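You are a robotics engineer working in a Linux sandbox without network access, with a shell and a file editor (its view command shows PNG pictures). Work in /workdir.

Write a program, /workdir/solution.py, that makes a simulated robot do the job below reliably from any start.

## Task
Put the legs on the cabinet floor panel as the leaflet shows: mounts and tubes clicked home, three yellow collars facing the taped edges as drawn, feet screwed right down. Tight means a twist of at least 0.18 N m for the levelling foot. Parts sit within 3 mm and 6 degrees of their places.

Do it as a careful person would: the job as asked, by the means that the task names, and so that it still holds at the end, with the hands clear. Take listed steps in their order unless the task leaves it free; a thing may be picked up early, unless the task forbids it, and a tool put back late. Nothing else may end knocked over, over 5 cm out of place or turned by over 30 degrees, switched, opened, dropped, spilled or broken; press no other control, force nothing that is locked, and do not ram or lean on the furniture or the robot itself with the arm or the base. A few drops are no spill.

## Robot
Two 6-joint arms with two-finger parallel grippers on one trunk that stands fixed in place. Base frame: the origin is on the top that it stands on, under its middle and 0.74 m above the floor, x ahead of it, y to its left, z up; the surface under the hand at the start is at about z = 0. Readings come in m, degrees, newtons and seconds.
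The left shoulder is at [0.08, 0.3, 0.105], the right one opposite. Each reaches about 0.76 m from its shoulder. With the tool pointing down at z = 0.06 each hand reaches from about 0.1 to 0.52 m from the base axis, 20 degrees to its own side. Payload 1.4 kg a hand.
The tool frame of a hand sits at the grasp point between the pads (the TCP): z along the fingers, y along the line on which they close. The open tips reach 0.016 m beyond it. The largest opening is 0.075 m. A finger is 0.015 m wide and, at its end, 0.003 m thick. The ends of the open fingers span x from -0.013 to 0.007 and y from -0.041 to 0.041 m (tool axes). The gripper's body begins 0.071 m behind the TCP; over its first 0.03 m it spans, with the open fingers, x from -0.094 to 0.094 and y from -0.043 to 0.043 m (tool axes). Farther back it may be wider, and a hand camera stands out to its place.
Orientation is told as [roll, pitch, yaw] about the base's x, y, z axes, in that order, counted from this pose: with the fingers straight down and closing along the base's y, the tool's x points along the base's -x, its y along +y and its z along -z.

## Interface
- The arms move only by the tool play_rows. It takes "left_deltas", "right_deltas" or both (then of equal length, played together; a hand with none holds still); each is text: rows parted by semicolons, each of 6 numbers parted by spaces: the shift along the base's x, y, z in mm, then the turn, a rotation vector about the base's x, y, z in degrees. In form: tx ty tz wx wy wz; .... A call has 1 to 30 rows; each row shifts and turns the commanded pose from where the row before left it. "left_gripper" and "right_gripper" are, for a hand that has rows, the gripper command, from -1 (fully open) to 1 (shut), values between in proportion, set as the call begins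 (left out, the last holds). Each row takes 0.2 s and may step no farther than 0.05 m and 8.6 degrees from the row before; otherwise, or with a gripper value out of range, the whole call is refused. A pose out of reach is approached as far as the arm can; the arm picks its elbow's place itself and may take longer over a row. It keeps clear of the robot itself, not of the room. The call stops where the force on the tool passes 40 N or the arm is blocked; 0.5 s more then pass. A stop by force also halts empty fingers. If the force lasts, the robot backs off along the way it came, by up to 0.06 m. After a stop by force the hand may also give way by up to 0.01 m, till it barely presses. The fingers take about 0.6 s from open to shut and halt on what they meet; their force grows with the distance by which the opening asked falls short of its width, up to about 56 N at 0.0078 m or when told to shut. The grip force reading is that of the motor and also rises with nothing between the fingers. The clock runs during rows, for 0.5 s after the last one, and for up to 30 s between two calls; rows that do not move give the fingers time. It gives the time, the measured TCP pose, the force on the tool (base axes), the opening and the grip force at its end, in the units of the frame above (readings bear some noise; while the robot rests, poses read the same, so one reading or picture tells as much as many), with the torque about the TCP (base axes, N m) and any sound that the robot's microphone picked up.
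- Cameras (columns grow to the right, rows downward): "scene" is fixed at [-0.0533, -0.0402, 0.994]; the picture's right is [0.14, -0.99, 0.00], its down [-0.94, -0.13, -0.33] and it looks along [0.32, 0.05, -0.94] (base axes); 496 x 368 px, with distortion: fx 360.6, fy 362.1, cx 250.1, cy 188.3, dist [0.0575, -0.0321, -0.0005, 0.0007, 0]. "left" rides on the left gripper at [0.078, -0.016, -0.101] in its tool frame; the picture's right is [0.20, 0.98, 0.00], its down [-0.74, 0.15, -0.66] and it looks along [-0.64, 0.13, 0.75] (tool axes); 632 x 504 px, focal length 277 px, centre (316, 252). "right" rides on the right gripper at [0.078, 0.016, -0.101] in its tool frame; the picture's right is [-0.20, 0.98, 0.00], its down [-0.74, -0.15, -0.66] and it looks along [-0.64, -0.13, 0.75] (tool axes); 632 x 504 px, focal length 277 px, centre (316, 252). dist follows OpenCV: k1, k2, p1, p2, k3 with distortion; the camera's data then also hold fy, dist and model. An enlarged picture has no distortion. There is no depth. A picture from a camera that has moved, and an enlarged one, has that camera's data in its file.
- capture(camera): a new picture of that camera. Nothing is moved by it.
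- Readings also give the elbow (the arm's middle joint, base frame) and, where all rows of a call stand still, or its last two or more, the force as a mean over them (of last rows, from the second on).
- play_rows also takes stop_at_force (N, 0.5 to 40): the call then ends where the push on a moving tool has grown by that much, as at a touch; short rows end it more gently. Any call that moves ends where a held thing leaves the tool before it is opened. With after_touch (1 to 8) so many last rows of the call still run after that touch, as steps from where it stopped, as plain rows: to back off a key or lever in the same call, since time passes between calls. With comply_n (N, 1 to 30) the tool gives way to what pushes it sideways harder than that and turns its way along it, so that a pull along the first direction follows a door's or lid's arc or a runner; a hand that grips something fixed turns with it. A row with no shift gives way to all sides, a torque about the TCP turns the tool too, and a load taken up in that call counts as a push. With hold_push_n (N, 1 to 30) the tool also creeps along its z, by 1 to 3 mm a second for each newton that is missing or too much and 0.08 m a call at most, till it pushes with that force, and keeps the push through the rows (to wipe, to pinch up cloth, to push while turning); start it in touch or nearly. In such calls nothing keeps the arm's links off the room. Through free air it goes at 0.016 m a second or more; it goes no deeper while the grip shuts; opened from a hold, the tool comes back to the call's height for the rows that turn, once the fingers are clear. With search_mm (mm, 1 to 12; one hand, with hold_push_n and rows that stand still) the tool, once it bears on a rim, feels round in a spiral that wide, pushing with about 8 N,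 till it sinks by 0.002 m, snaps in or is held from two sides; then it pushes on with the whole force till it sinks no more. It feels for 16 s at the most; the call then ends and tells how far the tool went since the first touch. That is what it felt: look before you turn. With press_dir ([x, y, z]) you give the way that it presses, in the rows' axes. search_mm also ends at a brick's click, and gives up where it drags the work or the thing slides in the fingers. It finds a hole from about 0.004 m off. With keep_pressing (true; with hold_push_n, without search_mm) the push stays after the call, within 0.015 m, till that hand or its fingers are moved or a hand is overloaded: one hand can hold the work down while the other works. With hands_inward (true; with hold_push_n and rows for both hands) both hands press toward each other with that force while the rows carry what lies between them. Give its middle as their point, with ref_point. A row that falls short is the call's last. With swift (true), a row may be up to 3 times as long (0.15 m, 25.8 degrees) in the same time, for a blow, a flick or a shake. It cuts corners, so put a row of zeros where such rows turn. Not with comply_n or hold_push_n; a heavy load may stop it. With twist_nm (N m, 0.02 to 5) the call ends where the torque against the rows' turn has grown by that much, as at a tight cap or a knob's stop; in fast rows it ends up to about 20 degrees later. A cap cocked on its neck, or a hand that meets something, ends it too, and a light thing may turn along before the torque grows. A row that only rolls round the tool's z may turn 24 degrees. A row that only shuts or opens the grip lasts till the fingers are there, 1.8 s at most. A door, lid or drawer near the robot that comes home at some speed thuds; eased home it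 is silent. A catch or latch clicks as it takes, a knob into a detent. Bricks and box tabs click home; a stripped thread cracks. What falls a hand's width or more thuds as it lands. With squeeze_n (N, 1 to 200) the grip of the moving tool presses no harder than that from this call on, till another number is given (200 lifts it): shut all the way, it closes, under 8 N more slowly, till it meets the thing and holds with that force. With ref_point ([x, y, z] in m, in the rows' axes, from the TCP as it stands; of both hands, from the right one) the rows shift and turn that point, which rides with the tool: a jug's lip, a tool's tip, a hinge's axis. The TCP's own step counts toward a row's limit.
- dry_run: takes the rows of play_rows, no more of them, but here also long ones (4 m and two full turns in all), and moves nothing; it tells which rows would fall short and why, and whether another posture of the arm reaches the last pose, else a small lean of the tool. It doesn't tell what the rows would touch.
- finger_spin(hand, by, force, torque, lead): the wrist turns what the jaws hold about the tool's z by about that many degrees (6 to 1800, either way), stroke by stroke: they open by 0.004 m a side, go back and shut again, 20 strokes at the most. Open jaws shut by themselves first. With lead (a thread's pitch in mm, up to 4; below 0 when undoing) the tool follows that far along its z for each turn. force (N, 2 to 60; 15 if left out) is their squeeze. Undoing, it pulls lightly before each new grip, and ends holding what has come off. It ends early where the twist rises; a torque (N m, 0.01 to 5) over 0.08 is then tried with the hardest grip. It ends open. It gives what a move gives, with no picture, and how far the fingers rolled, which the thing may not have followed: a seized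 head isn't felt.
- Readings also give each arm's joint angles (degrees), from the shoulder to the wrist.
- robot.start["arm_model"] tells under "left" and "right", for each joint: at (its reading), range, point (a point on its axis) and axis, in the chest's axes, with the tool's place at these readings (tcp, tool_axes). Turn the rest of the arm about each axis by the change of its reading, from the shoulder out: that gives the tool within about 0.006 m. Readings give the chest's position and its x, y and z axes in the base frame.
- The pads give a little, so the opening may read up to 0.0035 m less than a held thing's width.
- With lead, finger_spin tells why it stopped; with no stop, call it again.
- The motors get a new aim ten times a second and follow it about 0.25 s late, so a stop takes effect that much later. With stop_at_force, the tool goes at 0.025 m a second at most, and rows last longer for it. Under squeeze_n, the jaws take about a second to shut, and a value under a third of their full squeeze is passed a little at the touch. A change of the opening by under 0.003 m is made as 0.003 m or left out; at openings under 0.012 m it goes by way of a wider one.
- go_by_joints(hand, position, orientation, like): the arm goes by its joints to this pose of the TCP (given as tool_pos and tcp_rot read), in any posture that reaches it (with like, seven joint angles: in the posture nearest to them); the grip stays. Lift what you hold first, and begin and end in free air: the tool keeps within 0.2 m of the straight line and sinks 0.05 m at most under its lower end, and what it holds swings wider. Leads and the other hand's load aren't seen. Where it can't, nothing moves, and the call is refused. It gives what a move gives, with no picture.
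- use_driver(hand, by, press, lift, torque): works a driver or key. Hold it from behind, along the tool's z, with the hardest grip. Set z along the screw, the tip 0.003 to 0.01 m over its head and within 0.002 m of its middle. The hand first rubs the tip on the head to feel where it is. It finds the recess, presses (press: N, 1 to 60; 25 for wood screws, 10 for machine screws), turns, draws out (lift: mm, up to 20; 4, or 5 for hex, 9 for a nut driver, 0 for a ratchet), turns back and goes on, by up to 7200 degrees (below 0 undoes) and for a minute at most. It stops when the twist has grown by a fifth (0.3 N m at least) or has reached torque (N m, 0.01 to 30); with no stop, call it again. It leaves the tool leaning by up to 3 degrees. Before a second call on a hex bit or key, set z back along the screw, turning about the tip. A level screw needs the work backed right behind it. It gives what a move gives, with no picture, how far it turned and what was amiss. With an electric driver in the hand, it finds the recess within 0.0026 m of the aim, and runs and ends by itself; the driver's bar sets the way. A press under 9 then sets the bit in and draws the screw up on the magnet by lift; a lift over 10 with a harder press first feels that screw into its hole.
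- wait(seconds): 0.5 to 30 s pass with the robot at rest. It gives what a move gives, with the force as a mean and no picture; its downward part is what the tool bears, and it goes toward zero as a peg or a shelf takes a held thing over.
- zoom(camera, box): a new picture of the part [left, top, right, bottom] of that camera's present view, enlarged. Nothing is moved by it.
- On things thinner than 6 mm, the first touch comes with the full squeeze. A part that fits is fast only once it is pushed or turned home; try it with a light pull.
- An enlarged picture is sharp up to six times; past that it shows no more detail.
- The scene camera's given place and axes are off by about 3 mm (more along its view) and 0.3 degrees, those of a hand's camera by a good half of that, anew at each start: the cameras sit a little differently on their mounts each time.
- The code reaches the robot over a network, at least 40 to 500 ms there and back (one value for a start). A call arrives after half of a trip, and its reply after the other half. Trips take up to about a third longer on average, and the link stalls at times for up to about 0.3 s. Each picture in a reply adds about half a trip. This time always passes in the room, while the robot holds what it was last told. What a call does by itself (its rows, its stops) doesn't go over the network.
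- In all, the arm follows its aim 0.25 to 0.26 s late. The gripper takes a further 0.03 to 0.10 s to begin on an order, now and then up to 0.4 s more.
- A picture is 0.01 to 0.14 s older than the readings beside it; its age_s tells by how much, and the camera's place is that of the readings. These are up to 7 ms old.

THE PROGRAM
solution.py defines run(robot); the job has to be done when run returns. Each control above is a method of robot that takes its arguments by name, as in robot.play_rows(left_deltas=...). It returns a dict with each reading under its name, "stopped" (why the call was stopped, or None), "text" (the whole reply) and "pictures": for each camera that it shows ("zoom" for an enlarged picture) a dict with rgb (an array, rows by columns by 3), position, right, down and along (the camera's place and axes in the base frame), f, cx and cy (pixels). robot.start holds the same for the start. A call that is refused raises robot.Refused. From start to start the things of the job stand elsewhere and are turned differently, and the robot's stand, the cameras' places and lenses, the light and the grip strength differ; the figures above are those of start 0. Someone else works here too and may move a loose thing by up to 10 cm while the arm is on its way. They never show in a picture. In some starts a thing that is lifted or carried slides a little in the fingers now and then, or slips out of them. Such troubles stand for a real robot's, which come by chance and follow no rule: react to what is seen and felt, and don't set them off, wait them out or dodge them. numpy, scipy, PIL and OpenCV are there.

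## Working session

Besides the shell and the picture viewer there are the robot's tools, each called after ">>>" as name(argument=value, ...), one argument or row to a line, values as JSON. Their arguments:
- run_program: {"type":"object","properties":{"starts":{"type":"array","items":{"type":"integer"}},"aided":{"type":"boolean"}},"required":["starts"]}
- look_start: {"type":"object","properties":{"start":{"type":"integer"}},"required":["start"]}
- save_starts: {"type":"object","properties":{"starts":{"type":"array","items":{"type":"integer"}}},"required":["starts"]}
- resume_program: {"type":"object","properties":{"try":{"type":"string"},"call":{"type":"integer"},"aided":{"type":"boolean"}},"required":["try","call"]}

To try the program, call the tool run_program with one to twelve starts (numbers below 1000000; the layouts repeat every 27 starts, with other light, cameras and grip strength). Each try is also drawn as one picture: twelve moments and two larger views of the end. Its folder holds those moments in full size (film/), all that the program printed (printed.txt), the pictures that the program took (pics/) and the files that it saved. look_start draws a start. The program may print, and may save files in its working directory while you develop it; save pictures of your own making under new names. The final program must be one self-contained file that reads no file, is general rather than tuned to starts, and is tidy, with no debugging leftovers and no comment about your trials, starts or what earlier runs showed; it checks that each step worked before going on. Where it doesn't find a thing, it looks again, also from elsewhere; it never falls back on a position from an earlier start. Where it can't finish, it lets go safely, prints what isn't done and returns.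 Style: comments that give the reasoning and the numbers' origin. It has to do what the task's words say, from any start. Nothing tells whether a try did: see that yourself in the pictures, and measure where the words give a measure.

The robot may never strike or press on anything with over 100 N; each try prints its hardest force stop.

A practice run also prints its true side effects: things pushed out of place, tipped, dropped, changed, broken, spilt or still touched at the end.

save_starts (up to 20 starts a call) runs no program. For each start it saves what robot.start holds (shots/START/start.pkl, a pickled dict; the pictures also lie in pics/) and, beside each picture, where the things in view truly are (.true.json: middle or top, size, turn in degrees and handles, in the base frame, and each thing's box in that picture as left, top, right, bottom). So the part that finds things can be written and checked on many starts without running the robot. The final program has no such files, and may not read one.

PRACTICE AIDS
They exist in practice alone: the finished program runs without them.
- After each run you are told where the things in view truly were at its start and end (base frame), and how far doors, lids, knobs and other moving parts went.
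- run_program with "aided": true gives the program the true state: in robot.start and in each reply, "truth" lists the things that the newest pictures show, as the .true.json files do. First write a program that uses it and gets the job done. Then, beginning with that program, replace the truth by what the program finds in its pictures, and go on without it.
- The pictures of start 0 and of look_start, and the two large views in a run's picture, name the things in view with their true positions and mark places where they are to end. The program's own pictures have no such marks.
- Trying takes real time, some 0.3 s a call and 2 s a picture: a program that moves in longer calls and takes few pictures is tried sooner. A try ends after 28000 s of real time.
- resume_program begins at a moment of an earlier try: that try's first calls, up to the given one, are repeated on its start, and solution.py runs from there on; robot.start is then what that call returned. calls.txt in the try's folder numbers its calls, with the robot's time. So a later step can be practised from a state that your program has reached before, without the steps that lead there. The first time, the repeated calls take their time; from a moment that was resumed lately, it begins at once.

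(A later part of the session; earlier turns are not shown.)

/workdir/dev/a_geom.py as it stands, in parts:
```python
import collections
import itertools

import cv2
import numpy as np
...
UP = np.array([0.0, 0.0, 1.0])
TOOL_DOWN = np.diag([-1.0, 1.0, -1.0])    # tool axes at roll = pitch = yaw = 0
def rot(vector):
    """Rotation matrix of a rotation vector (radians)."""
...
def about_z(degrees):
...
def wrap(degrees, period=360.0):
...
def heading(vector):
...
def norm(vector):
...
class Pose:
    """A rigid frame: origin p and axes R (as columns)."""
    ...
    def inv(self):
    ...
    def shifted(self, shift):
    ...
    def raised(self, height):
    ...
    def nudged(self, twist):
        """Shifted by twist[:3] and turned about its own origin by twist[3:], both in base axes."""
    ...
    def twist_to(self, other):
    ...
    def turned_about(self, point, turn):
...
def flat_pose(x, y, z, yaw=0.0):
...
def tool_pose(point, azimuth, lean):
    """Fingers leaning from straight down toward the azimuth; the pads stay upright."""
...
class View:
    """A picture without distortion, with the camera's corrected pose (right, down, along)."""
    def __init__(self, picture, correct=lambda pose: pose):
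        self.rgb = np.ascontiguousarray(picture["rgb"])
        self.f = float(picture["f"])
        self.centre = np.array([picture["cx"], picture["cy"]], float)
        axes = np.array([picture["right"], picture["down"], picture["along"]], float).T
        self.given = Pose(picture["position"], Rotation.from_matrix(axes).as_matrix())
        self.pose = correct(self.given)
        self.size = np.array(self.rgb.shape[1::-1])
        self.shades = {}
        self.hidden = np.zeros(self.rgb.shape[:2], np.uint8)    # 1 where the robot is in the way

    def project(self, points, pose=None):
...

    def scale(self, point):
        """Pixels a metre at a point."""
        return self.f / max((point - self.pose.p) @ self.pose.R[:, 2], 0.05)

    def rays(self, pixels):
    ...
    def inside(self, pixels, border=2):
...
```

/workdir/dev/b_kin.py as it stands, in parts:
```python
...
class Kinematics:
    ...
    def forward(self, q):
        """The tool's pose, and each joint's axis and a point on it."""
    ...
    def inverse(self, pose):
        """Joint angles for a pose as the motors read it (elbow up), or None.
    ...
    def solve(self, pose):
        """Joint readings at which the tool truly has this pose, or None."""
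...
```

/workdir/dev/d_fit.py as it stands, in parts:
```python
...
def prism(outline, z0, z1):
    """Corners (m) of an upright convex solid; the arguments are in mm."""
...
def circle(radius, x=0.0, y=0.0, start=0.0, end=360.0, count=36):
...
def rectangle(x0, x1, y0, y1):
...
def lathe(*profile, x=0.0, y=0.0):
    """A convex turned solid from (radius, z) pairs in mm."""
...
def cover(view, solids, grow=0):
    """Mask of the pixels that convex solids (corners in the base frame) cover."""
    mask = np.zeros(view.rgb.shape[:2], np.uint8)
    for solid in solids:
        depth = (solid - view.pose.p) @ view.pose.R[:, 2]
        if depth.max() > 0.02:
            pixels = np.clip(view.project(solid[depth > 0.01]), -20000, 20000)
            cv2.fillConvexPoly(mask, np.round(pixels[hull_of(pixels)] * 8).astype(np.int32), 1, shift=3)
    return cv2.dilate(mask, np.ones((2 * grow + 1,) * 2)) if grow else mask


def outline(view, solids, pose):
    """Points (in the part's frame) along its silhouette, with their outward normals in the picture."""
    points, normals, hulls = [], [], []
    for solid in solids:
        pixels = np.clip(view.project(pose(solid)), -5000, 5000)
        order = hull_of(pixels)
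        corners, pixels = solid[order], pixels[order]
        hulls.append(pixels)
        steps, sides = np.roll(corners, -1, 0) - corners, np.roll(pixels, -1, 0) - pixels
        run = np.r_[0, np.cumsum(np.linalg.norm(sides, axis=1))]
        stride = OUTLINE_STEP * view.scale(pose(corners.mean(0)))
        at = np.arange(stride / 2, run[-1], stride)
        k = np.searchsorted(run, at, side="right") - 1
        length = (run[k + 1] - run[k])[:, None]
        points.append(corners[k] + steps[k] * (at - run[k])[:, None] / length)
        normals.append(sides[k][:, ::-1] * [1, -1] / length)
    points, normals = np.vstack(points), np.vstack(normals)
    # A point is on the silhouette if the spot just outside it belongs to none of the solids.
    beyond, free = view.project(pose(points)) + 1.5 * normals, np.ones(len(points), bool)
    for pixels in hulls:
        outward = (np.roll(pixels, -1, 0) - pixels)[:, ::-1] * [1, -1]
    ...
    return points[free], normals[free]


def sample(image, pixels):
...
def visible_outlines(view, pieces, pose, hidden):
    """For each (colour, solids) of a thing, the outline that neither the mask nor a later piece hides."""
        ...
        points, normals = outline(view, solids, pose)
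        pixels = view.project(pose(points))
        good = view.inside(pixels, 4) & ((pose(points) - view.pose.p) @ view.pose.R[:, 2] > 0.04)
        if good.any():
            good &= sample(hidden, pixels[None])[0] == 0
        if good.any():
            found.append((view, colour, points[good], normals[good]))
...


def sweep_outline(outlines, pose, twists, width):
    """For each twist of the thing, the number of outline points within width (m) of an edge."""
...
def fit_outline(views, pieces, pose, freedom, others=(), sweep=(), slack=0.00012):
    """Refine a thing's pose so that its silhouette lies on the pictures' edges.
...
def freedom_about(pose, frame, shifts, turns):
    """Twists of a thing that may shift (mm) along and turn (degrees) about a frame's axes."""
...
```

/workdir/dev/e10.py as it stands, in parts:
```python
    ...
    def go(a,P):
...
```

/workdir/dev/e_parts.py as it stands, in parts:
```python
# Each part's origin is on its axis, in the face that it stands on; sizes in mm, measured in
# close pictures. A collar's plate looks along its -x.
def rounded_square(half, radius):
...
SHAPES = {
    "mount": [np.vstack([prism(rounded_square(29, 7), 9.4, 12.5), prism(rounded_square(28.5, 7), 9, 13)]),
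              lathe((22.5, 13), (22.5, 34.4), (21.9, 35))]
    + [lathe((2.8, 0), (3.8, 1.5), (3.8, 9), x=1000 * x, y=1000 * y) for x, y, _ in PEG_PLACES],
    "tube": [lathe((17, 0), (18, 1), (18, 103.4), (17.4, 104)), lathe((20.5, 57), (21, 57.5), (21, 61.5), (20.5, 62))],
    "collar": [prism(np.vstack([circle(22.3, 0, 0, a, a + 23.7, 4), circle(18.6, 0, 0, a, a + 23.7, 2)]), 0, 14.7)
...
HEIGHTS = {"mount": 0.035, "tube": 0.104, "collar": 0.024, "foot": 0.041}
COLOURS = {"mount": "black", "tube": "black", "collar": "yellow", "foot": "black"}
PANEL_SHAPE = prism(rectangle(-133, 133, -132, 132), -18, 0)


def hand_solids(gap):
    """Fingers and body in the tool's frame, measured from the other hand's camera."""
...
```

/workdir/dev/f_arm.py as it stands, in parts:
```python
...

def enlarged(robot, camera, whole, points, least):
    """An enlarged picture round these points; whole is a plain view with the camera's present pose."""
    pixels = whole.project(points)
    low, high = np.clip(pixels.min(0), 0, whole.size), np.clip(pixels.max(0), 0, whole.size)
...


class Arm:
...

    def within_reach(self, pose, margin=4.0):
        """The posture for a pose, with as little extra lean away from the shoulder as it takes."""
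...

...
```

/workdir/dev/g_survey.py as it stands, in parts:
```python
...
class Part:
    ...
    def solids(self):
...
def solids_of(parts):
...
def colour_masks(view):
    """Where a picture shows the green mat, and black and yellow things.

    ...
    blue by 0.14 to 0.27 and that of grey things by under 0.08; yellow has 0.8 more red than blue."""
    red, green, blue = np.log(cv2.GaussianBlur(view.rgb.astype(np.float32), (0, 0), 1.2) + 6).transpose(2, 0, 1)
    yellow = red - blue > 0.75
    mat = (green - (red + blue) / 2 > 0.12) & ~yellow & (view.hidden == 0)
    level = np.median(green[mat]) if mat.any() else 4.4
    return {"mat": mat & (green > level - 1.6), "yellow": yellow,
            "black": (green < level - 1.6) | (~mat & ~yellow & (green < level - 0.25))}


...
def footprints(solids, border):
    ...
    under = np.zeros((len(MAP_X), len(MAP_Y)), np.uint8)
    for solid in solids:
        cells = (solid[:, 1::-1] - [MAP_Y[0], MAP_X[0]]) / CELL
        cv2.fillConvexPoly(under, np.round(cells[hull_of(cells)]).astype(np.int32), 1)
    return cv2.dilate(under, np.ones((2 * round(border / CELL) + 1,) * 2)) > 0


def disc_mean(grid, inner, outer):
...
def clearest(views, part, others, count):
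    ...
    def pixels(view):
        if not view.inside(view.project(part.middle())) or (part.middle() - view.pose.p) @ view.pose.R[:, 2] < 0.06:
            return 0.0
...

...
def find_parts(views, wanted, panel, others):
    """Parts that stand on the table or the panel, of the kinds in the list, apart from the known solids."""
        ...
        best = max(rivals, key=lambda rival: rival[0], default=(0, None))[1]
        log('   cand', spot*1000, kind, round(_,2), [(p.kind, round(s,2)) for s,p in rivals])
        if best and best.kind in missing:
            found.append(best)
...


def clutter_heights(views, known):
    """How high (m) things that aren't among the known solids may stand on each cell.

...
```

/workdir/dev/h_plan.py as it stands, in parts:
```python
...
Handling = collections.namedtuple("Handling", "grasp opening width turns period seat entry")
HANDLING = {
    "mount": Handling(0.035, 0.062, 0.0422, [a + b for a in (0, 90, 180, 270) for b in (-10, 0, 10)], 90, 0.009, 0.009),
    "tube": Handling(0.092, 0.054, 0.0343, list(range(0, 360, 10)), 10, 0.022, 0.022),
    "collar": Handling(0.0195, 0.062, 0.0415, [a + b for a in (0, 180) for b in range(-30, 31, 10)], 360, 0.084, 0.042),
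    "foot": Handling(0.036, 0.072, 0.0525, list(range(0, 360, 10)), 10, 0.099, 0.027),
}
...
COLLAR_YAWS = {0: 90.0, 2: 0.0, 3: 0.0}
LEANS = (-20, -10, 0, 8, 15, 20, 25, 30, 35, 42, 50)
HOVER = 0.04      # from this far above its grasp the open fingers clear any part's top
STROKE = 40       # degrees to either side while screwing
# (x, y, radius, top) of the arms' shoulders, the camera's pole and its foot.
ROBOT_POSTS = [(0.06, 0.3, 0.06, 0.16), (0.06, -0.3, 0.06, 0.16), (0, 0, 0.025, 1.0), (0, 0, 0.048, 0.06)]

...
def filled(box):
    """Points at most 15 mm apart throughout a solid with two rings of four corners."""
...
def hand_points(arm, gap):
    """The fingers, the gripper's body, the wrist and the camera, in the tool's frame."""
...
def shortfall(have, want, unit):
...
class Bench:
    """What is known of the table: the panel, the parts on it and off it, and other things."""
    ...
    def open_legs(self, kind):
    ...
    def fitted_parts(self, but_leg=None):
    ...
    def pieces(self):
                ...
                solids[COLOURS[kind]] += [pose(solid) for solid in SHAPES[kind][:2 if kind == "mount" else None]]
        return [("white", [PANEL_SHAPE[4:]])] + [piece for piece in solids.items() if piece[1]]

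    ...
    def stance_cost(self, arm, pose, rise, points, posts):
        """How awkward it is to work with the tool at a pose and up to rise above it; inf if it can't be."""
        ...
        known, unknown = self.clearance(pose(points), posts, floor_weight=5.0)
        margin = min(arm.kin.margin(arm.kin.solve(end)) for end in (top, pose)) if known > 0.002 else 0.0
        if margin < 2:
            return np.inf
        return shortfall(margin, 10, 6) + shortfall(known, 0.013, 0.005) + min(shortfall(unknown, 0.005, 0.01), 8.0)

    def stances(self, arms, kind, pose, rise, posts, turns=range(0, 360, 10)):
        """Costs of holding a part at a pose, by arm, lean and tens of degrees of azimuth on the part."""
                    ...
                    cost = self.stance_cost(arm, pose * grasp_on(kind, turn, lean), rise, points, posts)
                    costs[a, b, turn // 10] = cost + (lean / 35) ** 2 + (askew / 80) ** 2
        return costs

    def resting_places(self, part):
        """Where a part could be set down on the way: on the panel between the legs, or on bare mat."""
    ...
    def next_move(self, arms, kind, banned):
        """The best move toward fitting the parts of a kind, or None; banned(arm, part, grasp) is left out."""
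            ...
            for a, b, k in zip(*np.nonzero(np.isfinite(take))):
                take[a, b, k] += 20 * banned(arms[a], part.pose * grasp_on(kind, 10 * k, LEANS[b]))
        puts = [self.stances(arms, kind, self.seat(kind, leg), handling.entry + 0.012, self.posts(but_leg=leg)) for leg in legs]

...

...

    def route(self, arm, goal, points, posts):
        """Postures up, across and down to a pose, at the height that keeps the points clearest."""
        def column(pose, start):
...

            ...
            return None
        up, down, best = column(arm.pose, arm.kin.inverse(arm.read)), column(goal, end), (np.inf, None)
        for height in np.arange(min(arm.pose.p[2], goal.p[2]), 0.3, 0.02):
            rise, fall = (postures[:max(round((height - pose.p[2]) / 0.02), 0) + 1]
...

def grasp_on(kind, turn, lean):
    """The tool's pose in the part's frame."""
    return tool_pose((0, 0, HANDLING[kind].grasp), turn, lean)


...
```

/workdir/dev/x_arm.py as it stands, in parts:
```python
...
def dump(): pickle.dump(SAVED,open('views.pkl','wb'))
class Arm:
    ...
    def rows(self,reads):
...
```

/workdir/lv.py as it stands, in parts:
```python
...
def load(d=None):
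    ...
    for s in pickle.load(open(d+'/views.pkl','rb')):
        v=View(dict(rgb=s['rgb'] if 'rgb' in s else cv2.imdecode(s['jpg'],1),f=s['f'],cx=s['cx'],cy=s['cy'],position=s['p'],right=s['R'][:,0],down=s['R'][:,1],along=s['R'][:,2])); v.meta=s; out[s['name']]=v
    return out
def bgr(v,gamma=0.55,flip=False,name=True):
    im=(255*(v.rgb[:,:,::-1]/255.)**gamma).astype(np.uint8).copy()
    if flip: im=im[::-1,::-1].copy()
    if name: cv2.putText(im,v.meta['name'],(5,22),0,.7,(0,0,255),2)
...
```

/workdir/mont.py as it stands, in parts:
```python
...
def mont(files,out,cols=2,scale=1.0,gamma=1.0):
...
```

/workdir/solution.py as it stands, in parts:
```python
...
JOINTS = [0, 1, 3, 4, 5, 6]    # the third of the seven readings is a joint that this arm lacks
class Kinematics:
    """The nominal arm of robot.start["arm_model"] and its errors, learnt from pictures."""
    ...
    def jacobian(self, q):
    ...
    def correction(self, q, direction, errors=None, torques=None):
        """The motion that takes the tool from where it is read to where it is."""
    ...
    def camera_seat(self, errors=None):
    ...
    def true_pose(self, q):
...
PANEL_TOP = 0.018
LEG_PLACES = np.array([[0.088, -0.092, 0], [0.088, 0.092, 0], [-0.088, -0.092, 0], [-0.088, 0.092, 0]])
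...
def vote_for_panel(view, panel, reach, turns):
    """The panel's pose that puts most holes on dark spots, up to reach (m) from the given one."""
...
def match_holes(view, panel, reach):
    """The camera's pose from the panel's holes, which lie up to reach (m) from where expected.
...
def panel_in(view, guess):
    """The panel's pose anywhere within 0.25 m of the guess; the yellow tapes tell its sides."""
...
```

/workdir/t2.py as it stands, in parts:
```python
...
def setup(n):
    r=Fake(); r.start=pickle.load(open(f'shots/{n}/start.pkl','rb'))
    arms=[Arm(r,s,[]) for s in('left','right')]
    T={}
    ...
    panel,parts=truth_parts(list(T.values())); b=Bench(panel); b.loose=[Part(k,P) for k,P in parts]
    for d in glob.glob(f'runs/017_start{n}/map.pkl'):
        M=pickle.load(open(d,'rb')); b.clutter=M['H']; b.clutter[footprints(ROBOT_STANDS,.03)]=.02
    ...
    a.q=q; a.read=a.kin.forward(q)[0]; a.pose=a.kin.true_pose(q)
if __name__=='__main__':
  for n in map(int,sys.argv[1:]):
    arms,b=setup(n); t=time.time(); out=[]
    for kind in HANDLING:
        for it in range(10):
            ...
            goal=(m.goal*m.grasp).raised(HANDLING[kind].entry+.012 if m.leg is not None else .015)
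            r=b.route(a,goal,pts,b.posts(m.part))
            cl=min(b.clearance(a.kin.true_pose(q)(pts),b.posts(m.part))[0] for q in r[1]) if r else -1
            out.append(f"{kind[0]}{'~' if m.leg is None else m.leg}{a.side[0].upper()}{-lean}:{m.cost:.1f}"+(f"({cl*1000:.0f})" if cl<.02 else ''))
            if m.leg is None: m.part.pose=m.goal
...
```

View /workdir/v/a.png

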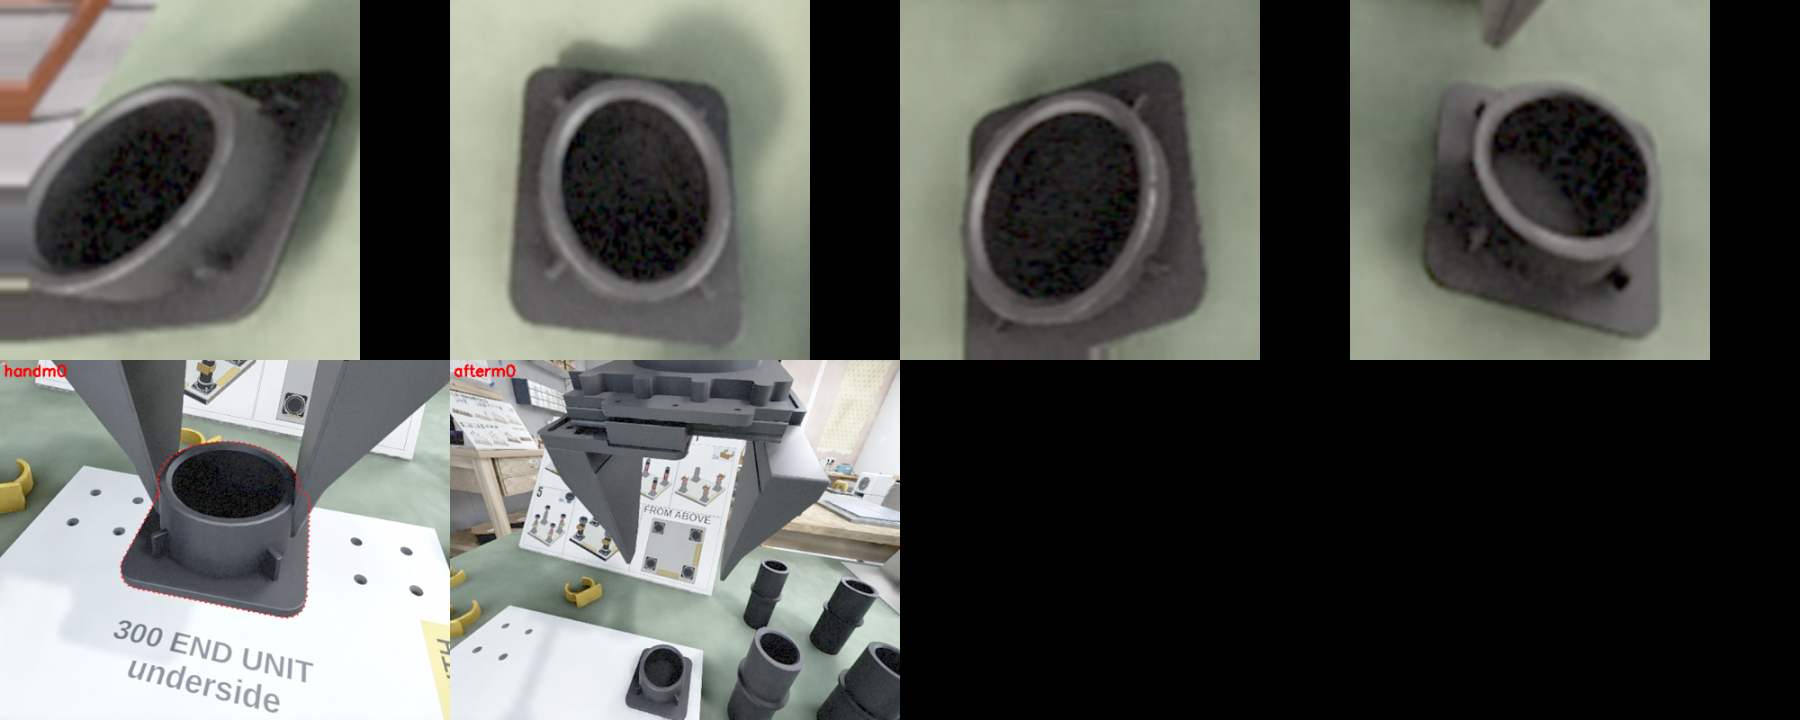

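```bash
cd /workdir && cat > t.py <<'EOF'
from t2 import *
import re
arms,b=setup(1); a=arms[0]; a.kin.errors*=0
D=pickle.load(open('runs/018_start1/dry.pkl','rb')); rows=[]
body=np.vstack([filled(x) for x in hand_solids(.075)])
for r,ask,lean,t in D:
    P=tool_pose((.06+r,.3,.035),ask,lean); q=a.kin.inverse(P); at=a.kin.forward(q)[2]
    c=P(a.lens_place.p); d=lambda p:np.hypot(p[...,0]-.06,p[...,1]-.3)
    m=re.search(r'short: row (\d+)',t)
    rows.append((r,ask,lean,int(m.group(1)) if m else 0,d(c)*1000,c[2]*1000,d(P(body)).min()*1000,d(P([0,0,-.1]))*1000,d(P([0,0,-.15]))*1000,*np.degrees(q[[0,1,2]])))
R=np.array(rows).round()
R[:,0]=[r[0]*1000 for r in rows]
ok=R[R[:,3]==0]; bad=R[R[:,3]>0]
print('r ask lean row camd camz bodyd d100 d150 q1 q2 q3')
print('ok, closest cams');print(ok[np.argsort(ok[:,4])[:8]].astype(int)); print('ok closest bodies'); print(ok[np.argsort(ok[:,6])[:6]].astype(int));print(ok[np.argsort(ok[:,7])[:6]].astype(int))
print('bad'); x=bad[bad[:,4]>70]; print(x[np.argsort(-x[:,7])[:34]].astype(int))
EOF
python3 t.py
```

```text
r ask lean row camd camz bodyd d100 d150 q1 q2 q3
ok, closest cams
[[ 95  20 -20   0  71 156  78 128 144 -10  -6 138]
 [110  20 -10   0  71 148  95 126 135  -8 -13 140]
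 [130 -45  10   0  75 121  74 118 113   4 -31 147]
 [130  20   0   0  76 136 112 130 130  -5 -19 141]
 [130 -45   0   0  76 136  85 130 130  11 -21 143]
 [130 -45 -10   0  82 148  95 143 150  16 -11 138]
 [150  20  10   0  83 121 114 134 126  -2 -25 144]
 [110  20 -20   0  85 156  92 143 159  -9  -2 135]]
ok closest bodies
[[ 95  45 -30   0  98 161  60 135 157 -25   2 137]
 [ 95  45 -20   0  89 156  62 122 136 -23  -9 141]
 [130 -90 -20   0 119 156  63 134 140  37 -15 145]
 [130  90 -20   0 152 156  63 134 140 -37 -15 145]
 [ 95  45 -10   0  85 148  64 108 115 -19 -20 144]
 [130 -90 -30   0 114 161  65 139 150  43  -5 143]]
[[ 95  45 -10   0  85 148  64 108 115 -19 -20 144]
 [110  45   0   0  95 136  69 110 110 -12 -27 146]
 [130  45  10   0 109 121  74 118 113  -4 -31 147]
 [130 -45  10   0  75 121  74 118 113   4 -31 147]
 [ 95  45 -20   0  89 156  62 122 136 -23  -9 141]
 [110  45 -10   0  97 148  78 123 130 -18 -16 142]]
bad
[[150 -20   0  18  72 136 131 150 150   4 -14 138]
 [150   0   0  18  75 136 140 150 150   0 -14 138]
 [130   0 -10  19  73 148 127 147 156   0  -8 135]
 [ 95   0 -30  19  80 161  90 145 170   0   6 133]
 [110   0 -20  19  74 156 106 144 161   0  -1 134]
 [ 95 -20 -30  18  74 161  76 143 167  11   5 134]
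 [110 -45 -20  19  72 156  76 136 151  21  -5 138]
 [ 95 -45 -30  19  71 161  60 135 157  25   2 137]
 [130 -90  10  18 147 121  63 131 133   6 -31 147]
 [130 -90 -10  19 127 148  63 131 133  29 -23 146]
 [130  90 -10  18 158 148  63 131 133 -29 -23 146]
 [130  90  10  18 174 121  63 131 133  -6 -31 147]
 [130 -70   0  19 110 136  65 130 130  16 -25 145]
 [130 -90   0  18 137 136  63 130 130  19 -29 147]
 [130  90   0  18 166 136  63 130 130 -19 -29 147]
 [110  70 -20  16 120 156  59 126 136 -33 -11 143]
 [110 -70 -20  17  86 156  59 126 136  33 -11 143]
 [130 -70  10  17 116 121  59 125 124   6 -31 147]
 [130  70  10  17 148 121  59 125 124  -6 -31 147]
 [ 95  70 -30  16 107 161  52 122 140 -40  -3 142]
 [ 95 -70 -30  16  74 161  52 122 140  40  -3 142]
 [110 -90 -30  16  94 161  47 121 133  48  -8 146]
 [110  90 -30  16 128 161  47 121 133 -48  -8 146]
 [110 -70 -10  16  89 148  52 117 121  27 -21 145]
 [110  70 -10  16 122 148  52 117 121 -27 -21 145]
 [110  90 -20  16 133 156  44 115 121 -42 -18 147]
 [110 -90 -20  16 101 156  44 115 121  42 -18 147]
 [ 95  70 -20  15 106 156  48 111 122 -36 -14 145]
 [110 -90  10  15 132 121  43 111 113   7 -37 149]
 [110 -90 -10  16 110 148  43 111 113  33 -28 148]
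 [ 95 -70 -20  15  72 156  48 111 122  36 -14 145]
 [110  90 -10  15 140 148  43 111 113 -33 -28 148]
 [110  90  10  15 158 121  43 111 113  -7 -37 149]
 [110 -90   0  15 121 136  43 110 110  22 -34 149]]
```

```bash
cd /workdir && python3 - <<'EOF'
s=open('dev/f_arm.py').read()
s=s.replace('''    def within_reach(self''','''    def own_clearance(self, q):
        """How far (m) a posture is from those at which the robot stops short of its own body.

        Dry runs show two limits: the camera near the upper arm, the gripper near the arm's stand."""
        tool, _, at = self.kin.forward(q)
        upper, lens = (at[2] - at[1]) / norm(at[2] - at[1]), tool(self.lens_place.p) - at[1]
        body = tool(BODY_EDGE) - self.kin.base
        return min(norm(lens - upper * max(lens @ upper, 0)) - 0.061, np.hypot(body[:, 0], body[:, 1]).min() - 0.061)

    def within_reach(self''')
s=s.replace('''

def enlarged(''','''BODY_EDGE = np.array([[x, y, -0.07] for x in (-0.09, -0.06, -0.03, 0.01) for y in (-0.068, 0.068)])


def enlarged(''',1)
open('dev/f_arm.py','w').write(s)
EOF
cat > t.py <<'EOF'
from t2 import *
import re
arms,b=setup(1); a=arms[0]; a.kin.errors*=0
D=pickle.load(open('runs/018_start1/dry.pkl','rb')); rows=[]
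for r,ask,lean,t in D:
    P=tool_pose((.06+r,.3,.035),ask,lean); m=re.search(r'short: row (\d+)',t)
    rows.append((r*1000,ask,lean,int(m.group(1)) if m else 0,1000*a.own_clearance(a.kin.inverse(P)),1000*a.own_clearance(a.kin.inverse(P.raised(.04)))))
R=np.array(rows).round().astype(int)
ok=R[R[:,3]==0]; bad=R[R[:,3]>0]
print(ok[np.argsort(ok[:,4])[:12]].tolist()); print(bad[np.argsort(-bad[:,4])[:14]].tolist())
print(a.kin.forward(a.q)[2])
EOF
python3 t.py
```

```text
[[95, 20, -20, 0, -2, 6], [110, -20, -30, 0, 0, 2], [110, 20, -10, 0, 1, 11], [110, -45, -30, 0, 3, 7], [130, 70, 0, 0, 3, 3], [130, 90, -20, 0, 3, 3], [130, -90, -20, 0, 3, 3], [110, 0, -30, 0, 5, 7], [95, 20, -30, 0, 5, 9], [130, -45, 10, 0, 5, 13], [130, 90, -30, 0, 6, 6], [130, -20, -20, 0, 6, 10]]
[[130, -90, 10, 18, 3, 3], [130, 90, 10, 18, 3, 3], [130, -70, 0, 19, 3, 3], [95, 70, -30, 16, 2, 2], [110, -70, -20, 17, 2, 2], [95, -70, -30, 16, 2, 2], [110, 70, -20, 16, 2, 2], [130, -90, 0, 18, 2, 2], [130, 90, 0, 18, 2, 2], [130, 90, -10, 18, 1, 1], [130, -90, -10, 19, 1, 1], [150, 0, 0, 18, 0, 11], [110, -45, -20, 19, -1, 7], [130, 0, -10, 19, -2, 7]]
[[0.06 0.3  0.06]
 [0.08 0.3  0.11]
 [0.19 0.3  0.34]
 [0.45 0.3  0.35]
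 [0.48 0.3  0.28]
 [0.44 0.3  0.24]]
```

```bash
cd /workdir && python3 - <<'EOF'
s=open('dev/f_arm.py').read()
s=s.replace("return min(norm(lens - upper * max(lens @ upper, 0)) - 0.061, np.hypot(body[:, 0], body[:, 1]).min() - 0.061)","return min(norm(lens - upper * max(lens @ upper, 0)), np.hypot(body[:, 0], body[:, 1]).min()) - 0.064")
open('dev/f_arm.py','w').write(s)
s=open('dev/h_plan.py').read()
s=s.replace("Handling(0.035, 0.062, 0.0422, [a + b for a in (0, 90, 180, 270) for b in (-10, 0, 10)], 90","Handling(0.035, 0.062, 0.0422, list(range(0, 360, 10)), 90")
s=s.replace("LEANS = (-20,","LEANS = (-30, -20,")
s=s.replace("ROBOT_POSTS = [(0.06, 0.3, 0.06, 0.16), (0.06, -0.3, 0.06, 0.16),","ROBOT_POSTS = [(0.06, 0.3, 0.035, 0.12), (0.06, -0.3, 0.035, 0.12),")
s=s.replace('''        margin = min(arm.kin.margin(arm.kin.solve(end)) for end in (top, pose)) if known > 0.002 else 0.0
        if margin < 2:
            return np.inf
        return shortfall(margin, 10, 6) + shortfall(known, 0.013, 0.005) + min(shortfall(unknown, 0.005, 0.01), 8.0)
''','''        if known < 0.002:
            return np.inf
        low = arm.kin.solve(pose)
        margin = min(arm.kin.margin(low), arm.kin.margin(arm.kin.solve(top)))
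        own = arm.own_clearance(low) if margin > 2 else -1.0
        if own < 0:
            return np.inf
        return (shortfall(margin, 10, 6) + shortfall(own, 0.012, 0.004) + shortfall(known, 0.013, 0.005)
                + min(shortfall(unknown, 0.005, 0.01), 8.0))
''')
s=s.replace("costs[a, b, turn // 10] = cost + (lean / 35) ** 2 + (askew / 80) ** 2","costs[a, b, turn // 10] = cost + (lean / 35) ** 2 + (askew / 80) ** 2")
s=s.replace('''def grasp_on(kind, turn, lean):
    """The tool's pose in the part's frame."""
    return tool_pose((0, 0, HANDLING[kind].grasp), turn, lean)
''','''def over_rib(kind, turn):
    """A mount has ribs on its diagonals, up to 0.012 m below its rim."""
    return kind == "mount" and abs(wrap(turn, 90)) > 10


def grasp_on(kind, turn, lean):
    """The tool's pose in the part's frame."""
    return tool_pose((0, 0, HANDLING[kind].grasp + 0.006 * over_rib(kind, turn)), turn, lean)
''')
s=s.replace("take[a, b, k] += 20 * banned(arms[a], part.pose * grasp_on(kind, 10 * k, LEANS[b]))","take[a, b, k] += 2 * over_rib(kind, 10 * k) + 20 * banned(arms[a], part.pose * grasp_on(kind, 10 * k, LEANS[b]))")
open('dev/h_plan.py','w').write(s)
s=open('t2.py').read()
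s=s.replace("for d in glob.glob(f'runs/017_start{n}/map.pkl'):","for d in glob.glob(f'runs/017_start{n}/map.pkl')[:n!=7]:")
s=s.replace("for kind in HANDLING:","for kind in list(HANDLING)[:1]:")
s=s.replace("{-lean}:{m.cost:.1f}\"","{-lean}:{m.cost:.1f}[{1000*a.own_clearance(a.q):.0f}]\"")
open('t2.py','w').write(s)
EOF
python3 t2.py 0 1 2 3 4 5 6 7 8 9 > /tmp/a.txt & python3 t2.py 10 11 12 13 14 15 16 17 18 19 > /tmp/b.txt; wait; cat /tmp/a.txt /tmp/b.txt
```

```text
0 16 m2L0:0.1[65] m1L0:0.1[16] m3L0:0.4[21] m0L15:0.8[80]
1 13 m1L0:0.0[63] m3L15:0.8[116] m0L15:0.8[14] m2L-10:2.5[14]
2 14 m1L0:0.1[75] m2L-10:0.3[12] m3L15:1.2[146] m0L25:1.3[12]
3 16 m1L8:0.2[92] m2L8:0.2[95] m3L-10:0.4[14] m0R25:1.1[225]
4 15 m2L0:0.2[100] m1L8:0.3[40] m3L-20:1.1[10] m0L20:1.7[62]
5 15 m1L0:0.1[74] m2L0:0.1[120] m3L0:0.2[91] m0L8:0.5[13]
6 16 m1L0:0.1[33] m2L0:0.3[16] m0L15:0.6[50] m3L-20:1.4[11]
7 14 m1L0:0.0[78] m2L0:0.1[96] m3L-10:0.3[13] m0L15:0.6[37]
8 15 m2L0:0.0[87] m1L0:0.2[17] m3L0:0.7[17] m0L20:0.9[94]
9 15 m2L8:0.2[77] m3L0:0.2[105] m1L8:0.4[36] m0R15:0.4[192]
10 16 m1L0:0.2[62] m0L15:0.5[54] m2L-10:1.0[14] m3L-20:1.6[10]
11 14 m1L0:0.0[42] m3L0:0.1[87] m0L20:0.9[105] m2L0:2.2[13]
12 14 m2L0:0.2[79] m1L0:0.4[30] m0L25:1.9[164] m3L-10:2.0[44]
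13 17 m1L0:0.0[83] m2L0:0.1[47] m0R8:0.4[156] m3L-10:2.7[10]
14 15 m1L8:0.1[51] m2R15:0.6[167] m0L20:0.9[78] m3L-20:1.2[11]
15 15 m1L0:0.0[81] m2L0:0.3[15] m0L8:0.4[77] m3L-10:0.4[17]
16 17 m1L0:0.0[38] m2L0:0.2[21] m0L8:0.4[80] m3L-20:1.3[20]
17 15 m3L0:0.1[96] m2L0:0.2[18] m1L8:0.2[94] m0R8:0.6[194]
18 17 m1L0:0.0[26] m2L0:0.2[124] m3L-10:0.7[10] m0R8:0.7[171]
19 17 m1L0:0.1[16] m2L0:0.1[84] m3L-10:0.3[21] m0L15:1.5[123]
```

```bash
cd /workdir && python3 - <<'EOF'
s=open('dev/d_fit.py').read()
s=s.replace('''    for solid in solids:
        pixels = np.clip(view.project(pose(solid)), -5000, 5000)
        order''','''    for solid in solids:
        solid = solid[view.depth(pose(solid)) > 0.03]
        if len(solid) < 3:
            continue
        pixels = view.project(pose(solid))
        order''')
s=s.replace('''    points, normals = np.vstack(points), np.vstack(normals)
    # A point''','''    points, normals = np.vstack([np.empty((0, 3))] + points), np.vstack([np.empty((0, 2))] + normals)
    shown = view.inside(view.project(pose(points)), 4)
    points, normals = points[shown], normals[shown]
    # A point''')
s=s.replace('''        pixels = view.project(pose(points))
        good = view.inside(pixels, 4) & ((pose(points) - view.pose.p) @ view.pose.R[:, 2] > 0.04)
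        if good.any():
            good &= sample(hidden, pixels[None])[0] == 0
        if good.any():''','''        columns, rows = np.round(view.project(pose(points))).astype(int).T
        good = hidden[rows, columns] == 0
        if good.any():''')
s=s.replace("depth = (solid - view.pose.p) @ view.pose.R[:, 2]","depth = view.depth(solid)")
open('dev/d_fit.py','w').write(s)
s=open('dev/a_geom.py').read()
s=s.replace('''    def scale(self, point):
        """Pixels a metre at a point."""
        return self.f / max((point - self.pose.p) @ self.pose.R[:, 2], 0.05)
''','''    def depth(self, points):
        return (points - self.pose.p) @ self.pose.R[:, 2]

    def scale(self, point):
        """Pixels a metre at a point; nothing of interest is nearer than the fingertips."""
        return self.f / max(self.depth(point), 0.12)
''')
s=s.replace("import itertools\n","import itertools\nimport re\n")
open('dev/a_geom.py','w').write(s)
s=open('dev/g_survey.py').read()
s=s.replace("(part.middle() - view.pose.p) @ view.pose.R[:, 2] < 0.06","view.depth(part.middle()) < 0.06")
s=s.replace("        log('   cand', spot*1000, kind, round(_,2), [(p.kind, round(s,2)) for s,p in rivals])\n","")
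s=s.replace('''def clutter_heights(''','''def is_gone(view, part, others):
    """Whether a picture shows enough of a part's place to say that the part isn't there."""
    if view.depth(part.middle()) < 0.06:
        return False
    place = cover(view, part.solids())
    shown = (place & ~(view.hidden | cover(view, others, 2))) > 0
    if shown.sum() < max(150, 0.5 * place.sum()) or not view.inside(view.project(part.middle())):
        return False
    slack = 2 * int(0.003 * view.scale(part.middle())) + 1
    return cv2.dilate(colour_masks(view)[COLOURS[part.kind]].astype(np.uint8), np.ones((slack, slack)))[shown].mean() < 0.55


def clutter_heights(''')
s=s.replace('''    red, green, blue = np.log(cv2.GaussianBlur(view.rgb.astype(np.float32), (0, 0), 1.2) + 6).transpose(2, 0, 1)
    yellow = red - blue > 0.75
    mat = (green - (red + blue) / 2 > 0.12) & ~yellow & (view.hidden == 0)
    level = np.median(green[mat]) if mat.any() else 4.4
    return {"mat": mat & (green > level - 1.6), "yellow": yellow,
            "black": (green < level - 1.6) | (~mat & ~yellow & (green < level - 0.25))}
''','''    if not view.masks:
        red, green, blue = np.log(cv2.GaussianBlur(view.rgb.astype(np.float32), (0, 0), 1.2) + 6).transpose(2, 0, 1)
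        yellow = red - blue > 0.75
        mat = (green - (red + blue) / 2 > 0.12) & ~yellow & (view.hidden == 0)
        level = np.median(green[mat]) if mat.any() else 4.4
        view.masks = {"mat": mat & (green > level - 1.6), "yellow": yellow,
                      "black": (green < level - 1.6) | (~mat & ~yellow & (green < level - 0.25))}
    return view.masks
''')
open('dev/g_survey.py','w').write(s)
s=open('dev/a_geom.py').read()
s=s.replace("        self.shades = {}\n","        self.shades, self.masks = {}, {}\n")
open('dev/a_geom.py','w').write(s)
s=open('dev/e_parts.py').read()
s=s.replace("PANEL_SHAPE = prism(rectangle(-133, 133, -132, 132), -18, 0)\n","PANEL_SHAPE = prism(rectangle(-133, 133, -132, 132), -18, 0)\nPANEL_FACE = np.linspace(PANEL_SHAPE[4:], np.roll(PANEL_SHAPE[4:], 1, 0), 12, endpoint=False).reshape(-1, 3)\n")
open('dev/e_parts.py','w').write(s)
s=open('dev/h_plan.py').read()
s=s.replace("[PANEL_SHAPE[4:]]","[PANEL_FACE]")
s=s.replace("def route(self, arm, goal, points, posts):","def route(self, arm, goal, points, posts, lowest):")
s=s.replace("column(arm.pose, arm.kin.inverse(arm.read))","column(arm.pose, arm.posture())")
s=s.replace("for height in np.arange(min(arm.pose.p[2], goal.p[2]), 0.3, 0.02):","for height in np.arange(lowest, 0.3, 0.02):")
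s=s.replace("STROKE = 40 ","STROKE = 40 ")
open('dev/h_plan.py','w').write(s)
EOF
cat > dev/f_arm.py <<'EOF'


STILL = np.zeros(6)
FULL_GAP = 0.075
# Joint stiffness (N m a radian), measured by pressing the shut fingers on the panel.
STIFFNESS = np.array([80.0, 80.0, 80.0, 10.0, 10.0, 10.0])
# The corners of the open gripper that come nearest to the arm's own stand, in the tool's frame.
BODY_EDGE = np.array([[x, y, -0.07] for x in (-0.09, -0.06, -0.03, 0.01) for y in (-0.068, 0.068)])


class Trouble(Exception):
    """A step didn't go as planned."""


class Link:
    """Passes calls on to the robot and counts the catches that are heard to take and to let go."""

    def __init__(self, robot):
        self.robot, self.clicks = robot, 0

    def call(self, control, **arguments):
        try:
            reply = getattr(self.robot, control)(**arguments)
        except self.robot.Refused as refusal:
            raise Trouble(f"{control} was refused: {refusal}") from refusal
        heard = re.findall(r"[a-z]+", str(reply.get("heard", "")))
        self.clicks += heard.count("snap") - heard.count("pop")
        return reply

    def enlarged(self, camera, whole, points, least):
        """An enlarged picture round these points; whole is a plain view with the camera's present pose."""
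        pixels = whole.project(points)
        low, high = np.clip(pixels.min(0), 0, whole.size), np.clip(pixels.max(0), 0, whole.size)
        half = whole.size / 2 * np.clip(1.1 * ((high - low) / whole.size).max(), least, 1.0)
        middle = np.clip((low + high) / 2, half, whole.size - half)
        box = [int(round(edge)) for edge in np.r_[middle - half, middle + half]]
        return self.call("zoom", camera=camera, box=box)["pictures"]["zoom"]


class Arm:
    """One arm. Its pose is the true one as far as known: the reading with the learnt errors."""

    def __init__(self, link, side, start):
        self.link, self.side = link, side
        self.outward = 1 if side == "left" else -1
        self.kin = Kinematics(start["arm_model"][side], np.array(start["chest position"]))
        self.q = np.radians(start[side + "_joint angles"])[JOINTS]
        self.direction = np.zeros(6)      # the side of its backlash that each joint lies on
        self.part = self.hold = None      # the part in the fingers, and its pose in the tool's frame
        self.note(start)
        self.lens = View(start["pictures"][side])
        self.lens_place = self.read.inv() * self.lens.given

    def note(self, reply):
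        self.reply = reply
        q = np.radians(reply[self.side + "_joint angles"])[JOINTS]
        self.direction = np.clip(self.direction + (q - self.q) / np.radians(0.15), -1, 1)
        self.q = q
        turn = Rotation.from_euler("xyz", reply[self.side + "_tcp_rot"], degrees=True).as_matrix()
        self.read = Pose(reply[self.side + "_tool_pos"], turn @ TOOL_DOWN)
        self.fix = self.kin.correction(q, self.direction)
        self.pose = self.fix * self.read
        self.force = np.array(reply[self.side + "_contact_force"])
        self.torque = np.array(reply[self.side + "_ft_torque"])
        self.gap = reply[self.side + "_finger_gap"]
        if self.part:
            self.part.pose = self.pose * self.hold

    def posture(self):
        q = self.kin.inverse(self.read)
        return self.q if q is None else q

    def play(self, twists, gap=None, **options):
        """Play twists (m, radians) as rows, cut to the allowed length; False if twist_nm ended them."""
        rows = []
        for twist in twists:
            pieces = int(max(norm(twist[:3]) / 0.045, norm(twist[3:]) / 0.14)) + 1
            rows += [" ".join(f"{value:.3f}" for value in np.r_[1000 * twist[:3], np.degrees(twist[3:])] / pieces)] * pieces
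        if gap is not None:
            options[self.side + "_gripper"] = float(np.clip(1 - 2 * gap / FULL_GAP, -1, 1))
        for first in range(0, len(rows), 30):
            self.note(self.link.call("play_rows", **{self.side + "_deltas": ";".join(rows[first:first + 30])}, **options))
            stopped = self.reply.get("stopped")
            if stopped and "twist_nm" in options and "torque" in stopped:
                return False
            if stopped:
                raise Trouble(stopped)
        return True

    def grip(self, gap, squeeze=200):
        self.play([STILL], gap, squeeze_n=squeeze)

    def twists_through(self, postures):
        poses = [self.kin.forward(q)[0] for q in postures]
        return [a.twist_to(b) for a, b in zip(poses, poses[1:])]

    def follow(self, postures, gap=None):
        """Go through joint postures. Rows are relative, so the arm's present sag is carried along."""
        if postures:
            self.play(self.twists_through([self.posture()] + postures) + [STILL], gap)

    def line(self, pose, step=0.012):
        """Go straight to a pose that is near."""
        end = self.kin.solve(pose)
        if self.kin.margin(end) < -1:
            raise Trouble("a pose is out of reach")
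        # The reading's error changes along the way, but over a short line it changes evenly.
        whole = self.read.twist_to(self.kin.correction(end, self.direction).inv() * pose)
        count = int(max(norm(whole[:3]) / step, norm(whole[3:]) / 0.08)) + 1
        self.play([whole / count] * count + [STILL])

    def miss(self, pose):
        """How far (m) the tool is from a pose; a turn counts as at 0.1 m from the TCP."""
        twist = self.pose.twist_to(pose)
        return max(norm(twist[:3]), 0.1 * norm(twist[3:]))

    def settle(self, pose, tolerance=0.001, tries=4):
        """Friction leaves each move about 1 mm off, so correct until it happens to be close."""
        for _ in range(tries):
            if self.miss(pose) < tolerance:
                break
            self.line(pose)
            if norm(self.force) > 12:    # more than the joints' friction
                break
        if self.miss(pose) > tolerance + 0.004:
            raise Trouble(f"the {self.side} hand is held up {1000 * self.miss(pose):.0f} mm short")

    def shift(self, height):
        rows = int(abs(height) / 0.004) + 1
        self.play([np.r_[height / rows * UP, 0, 0, 0]] * rows + [STILL])

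    def sink(self, most):
        """Go down until the tool bears on something; returns the length commanded.

        The first step is the longest, since friction swallows some 5 mm of it."""
        done, step = 0.0, 0.009
        while done < most + 0.01:
            before = self.pose.p[2]
            self.shift(-step)
            done, step = done + step, 0.005
            if self.force[2] > 4.5 or (done > 0.01 and before - self.pose.p[2] < 0.0015 and self.force[2] > 2):
                break
        return done

    def press(self, point, done):
        """Press straight down at a point, ever harder, until done() or nearly at the 40 N stop.

        Soft joints would tip the tool and let it skid, so each joint is commanded past its
        place by just what the force will bend it back."""
        q = self.posture()
        per_newton = self.kin.jacobian(q).T @ np.r_[-UP, np.cross(point - self.pose.p, -UP)] / STIFFNESS

        def wind(start, end, rows):
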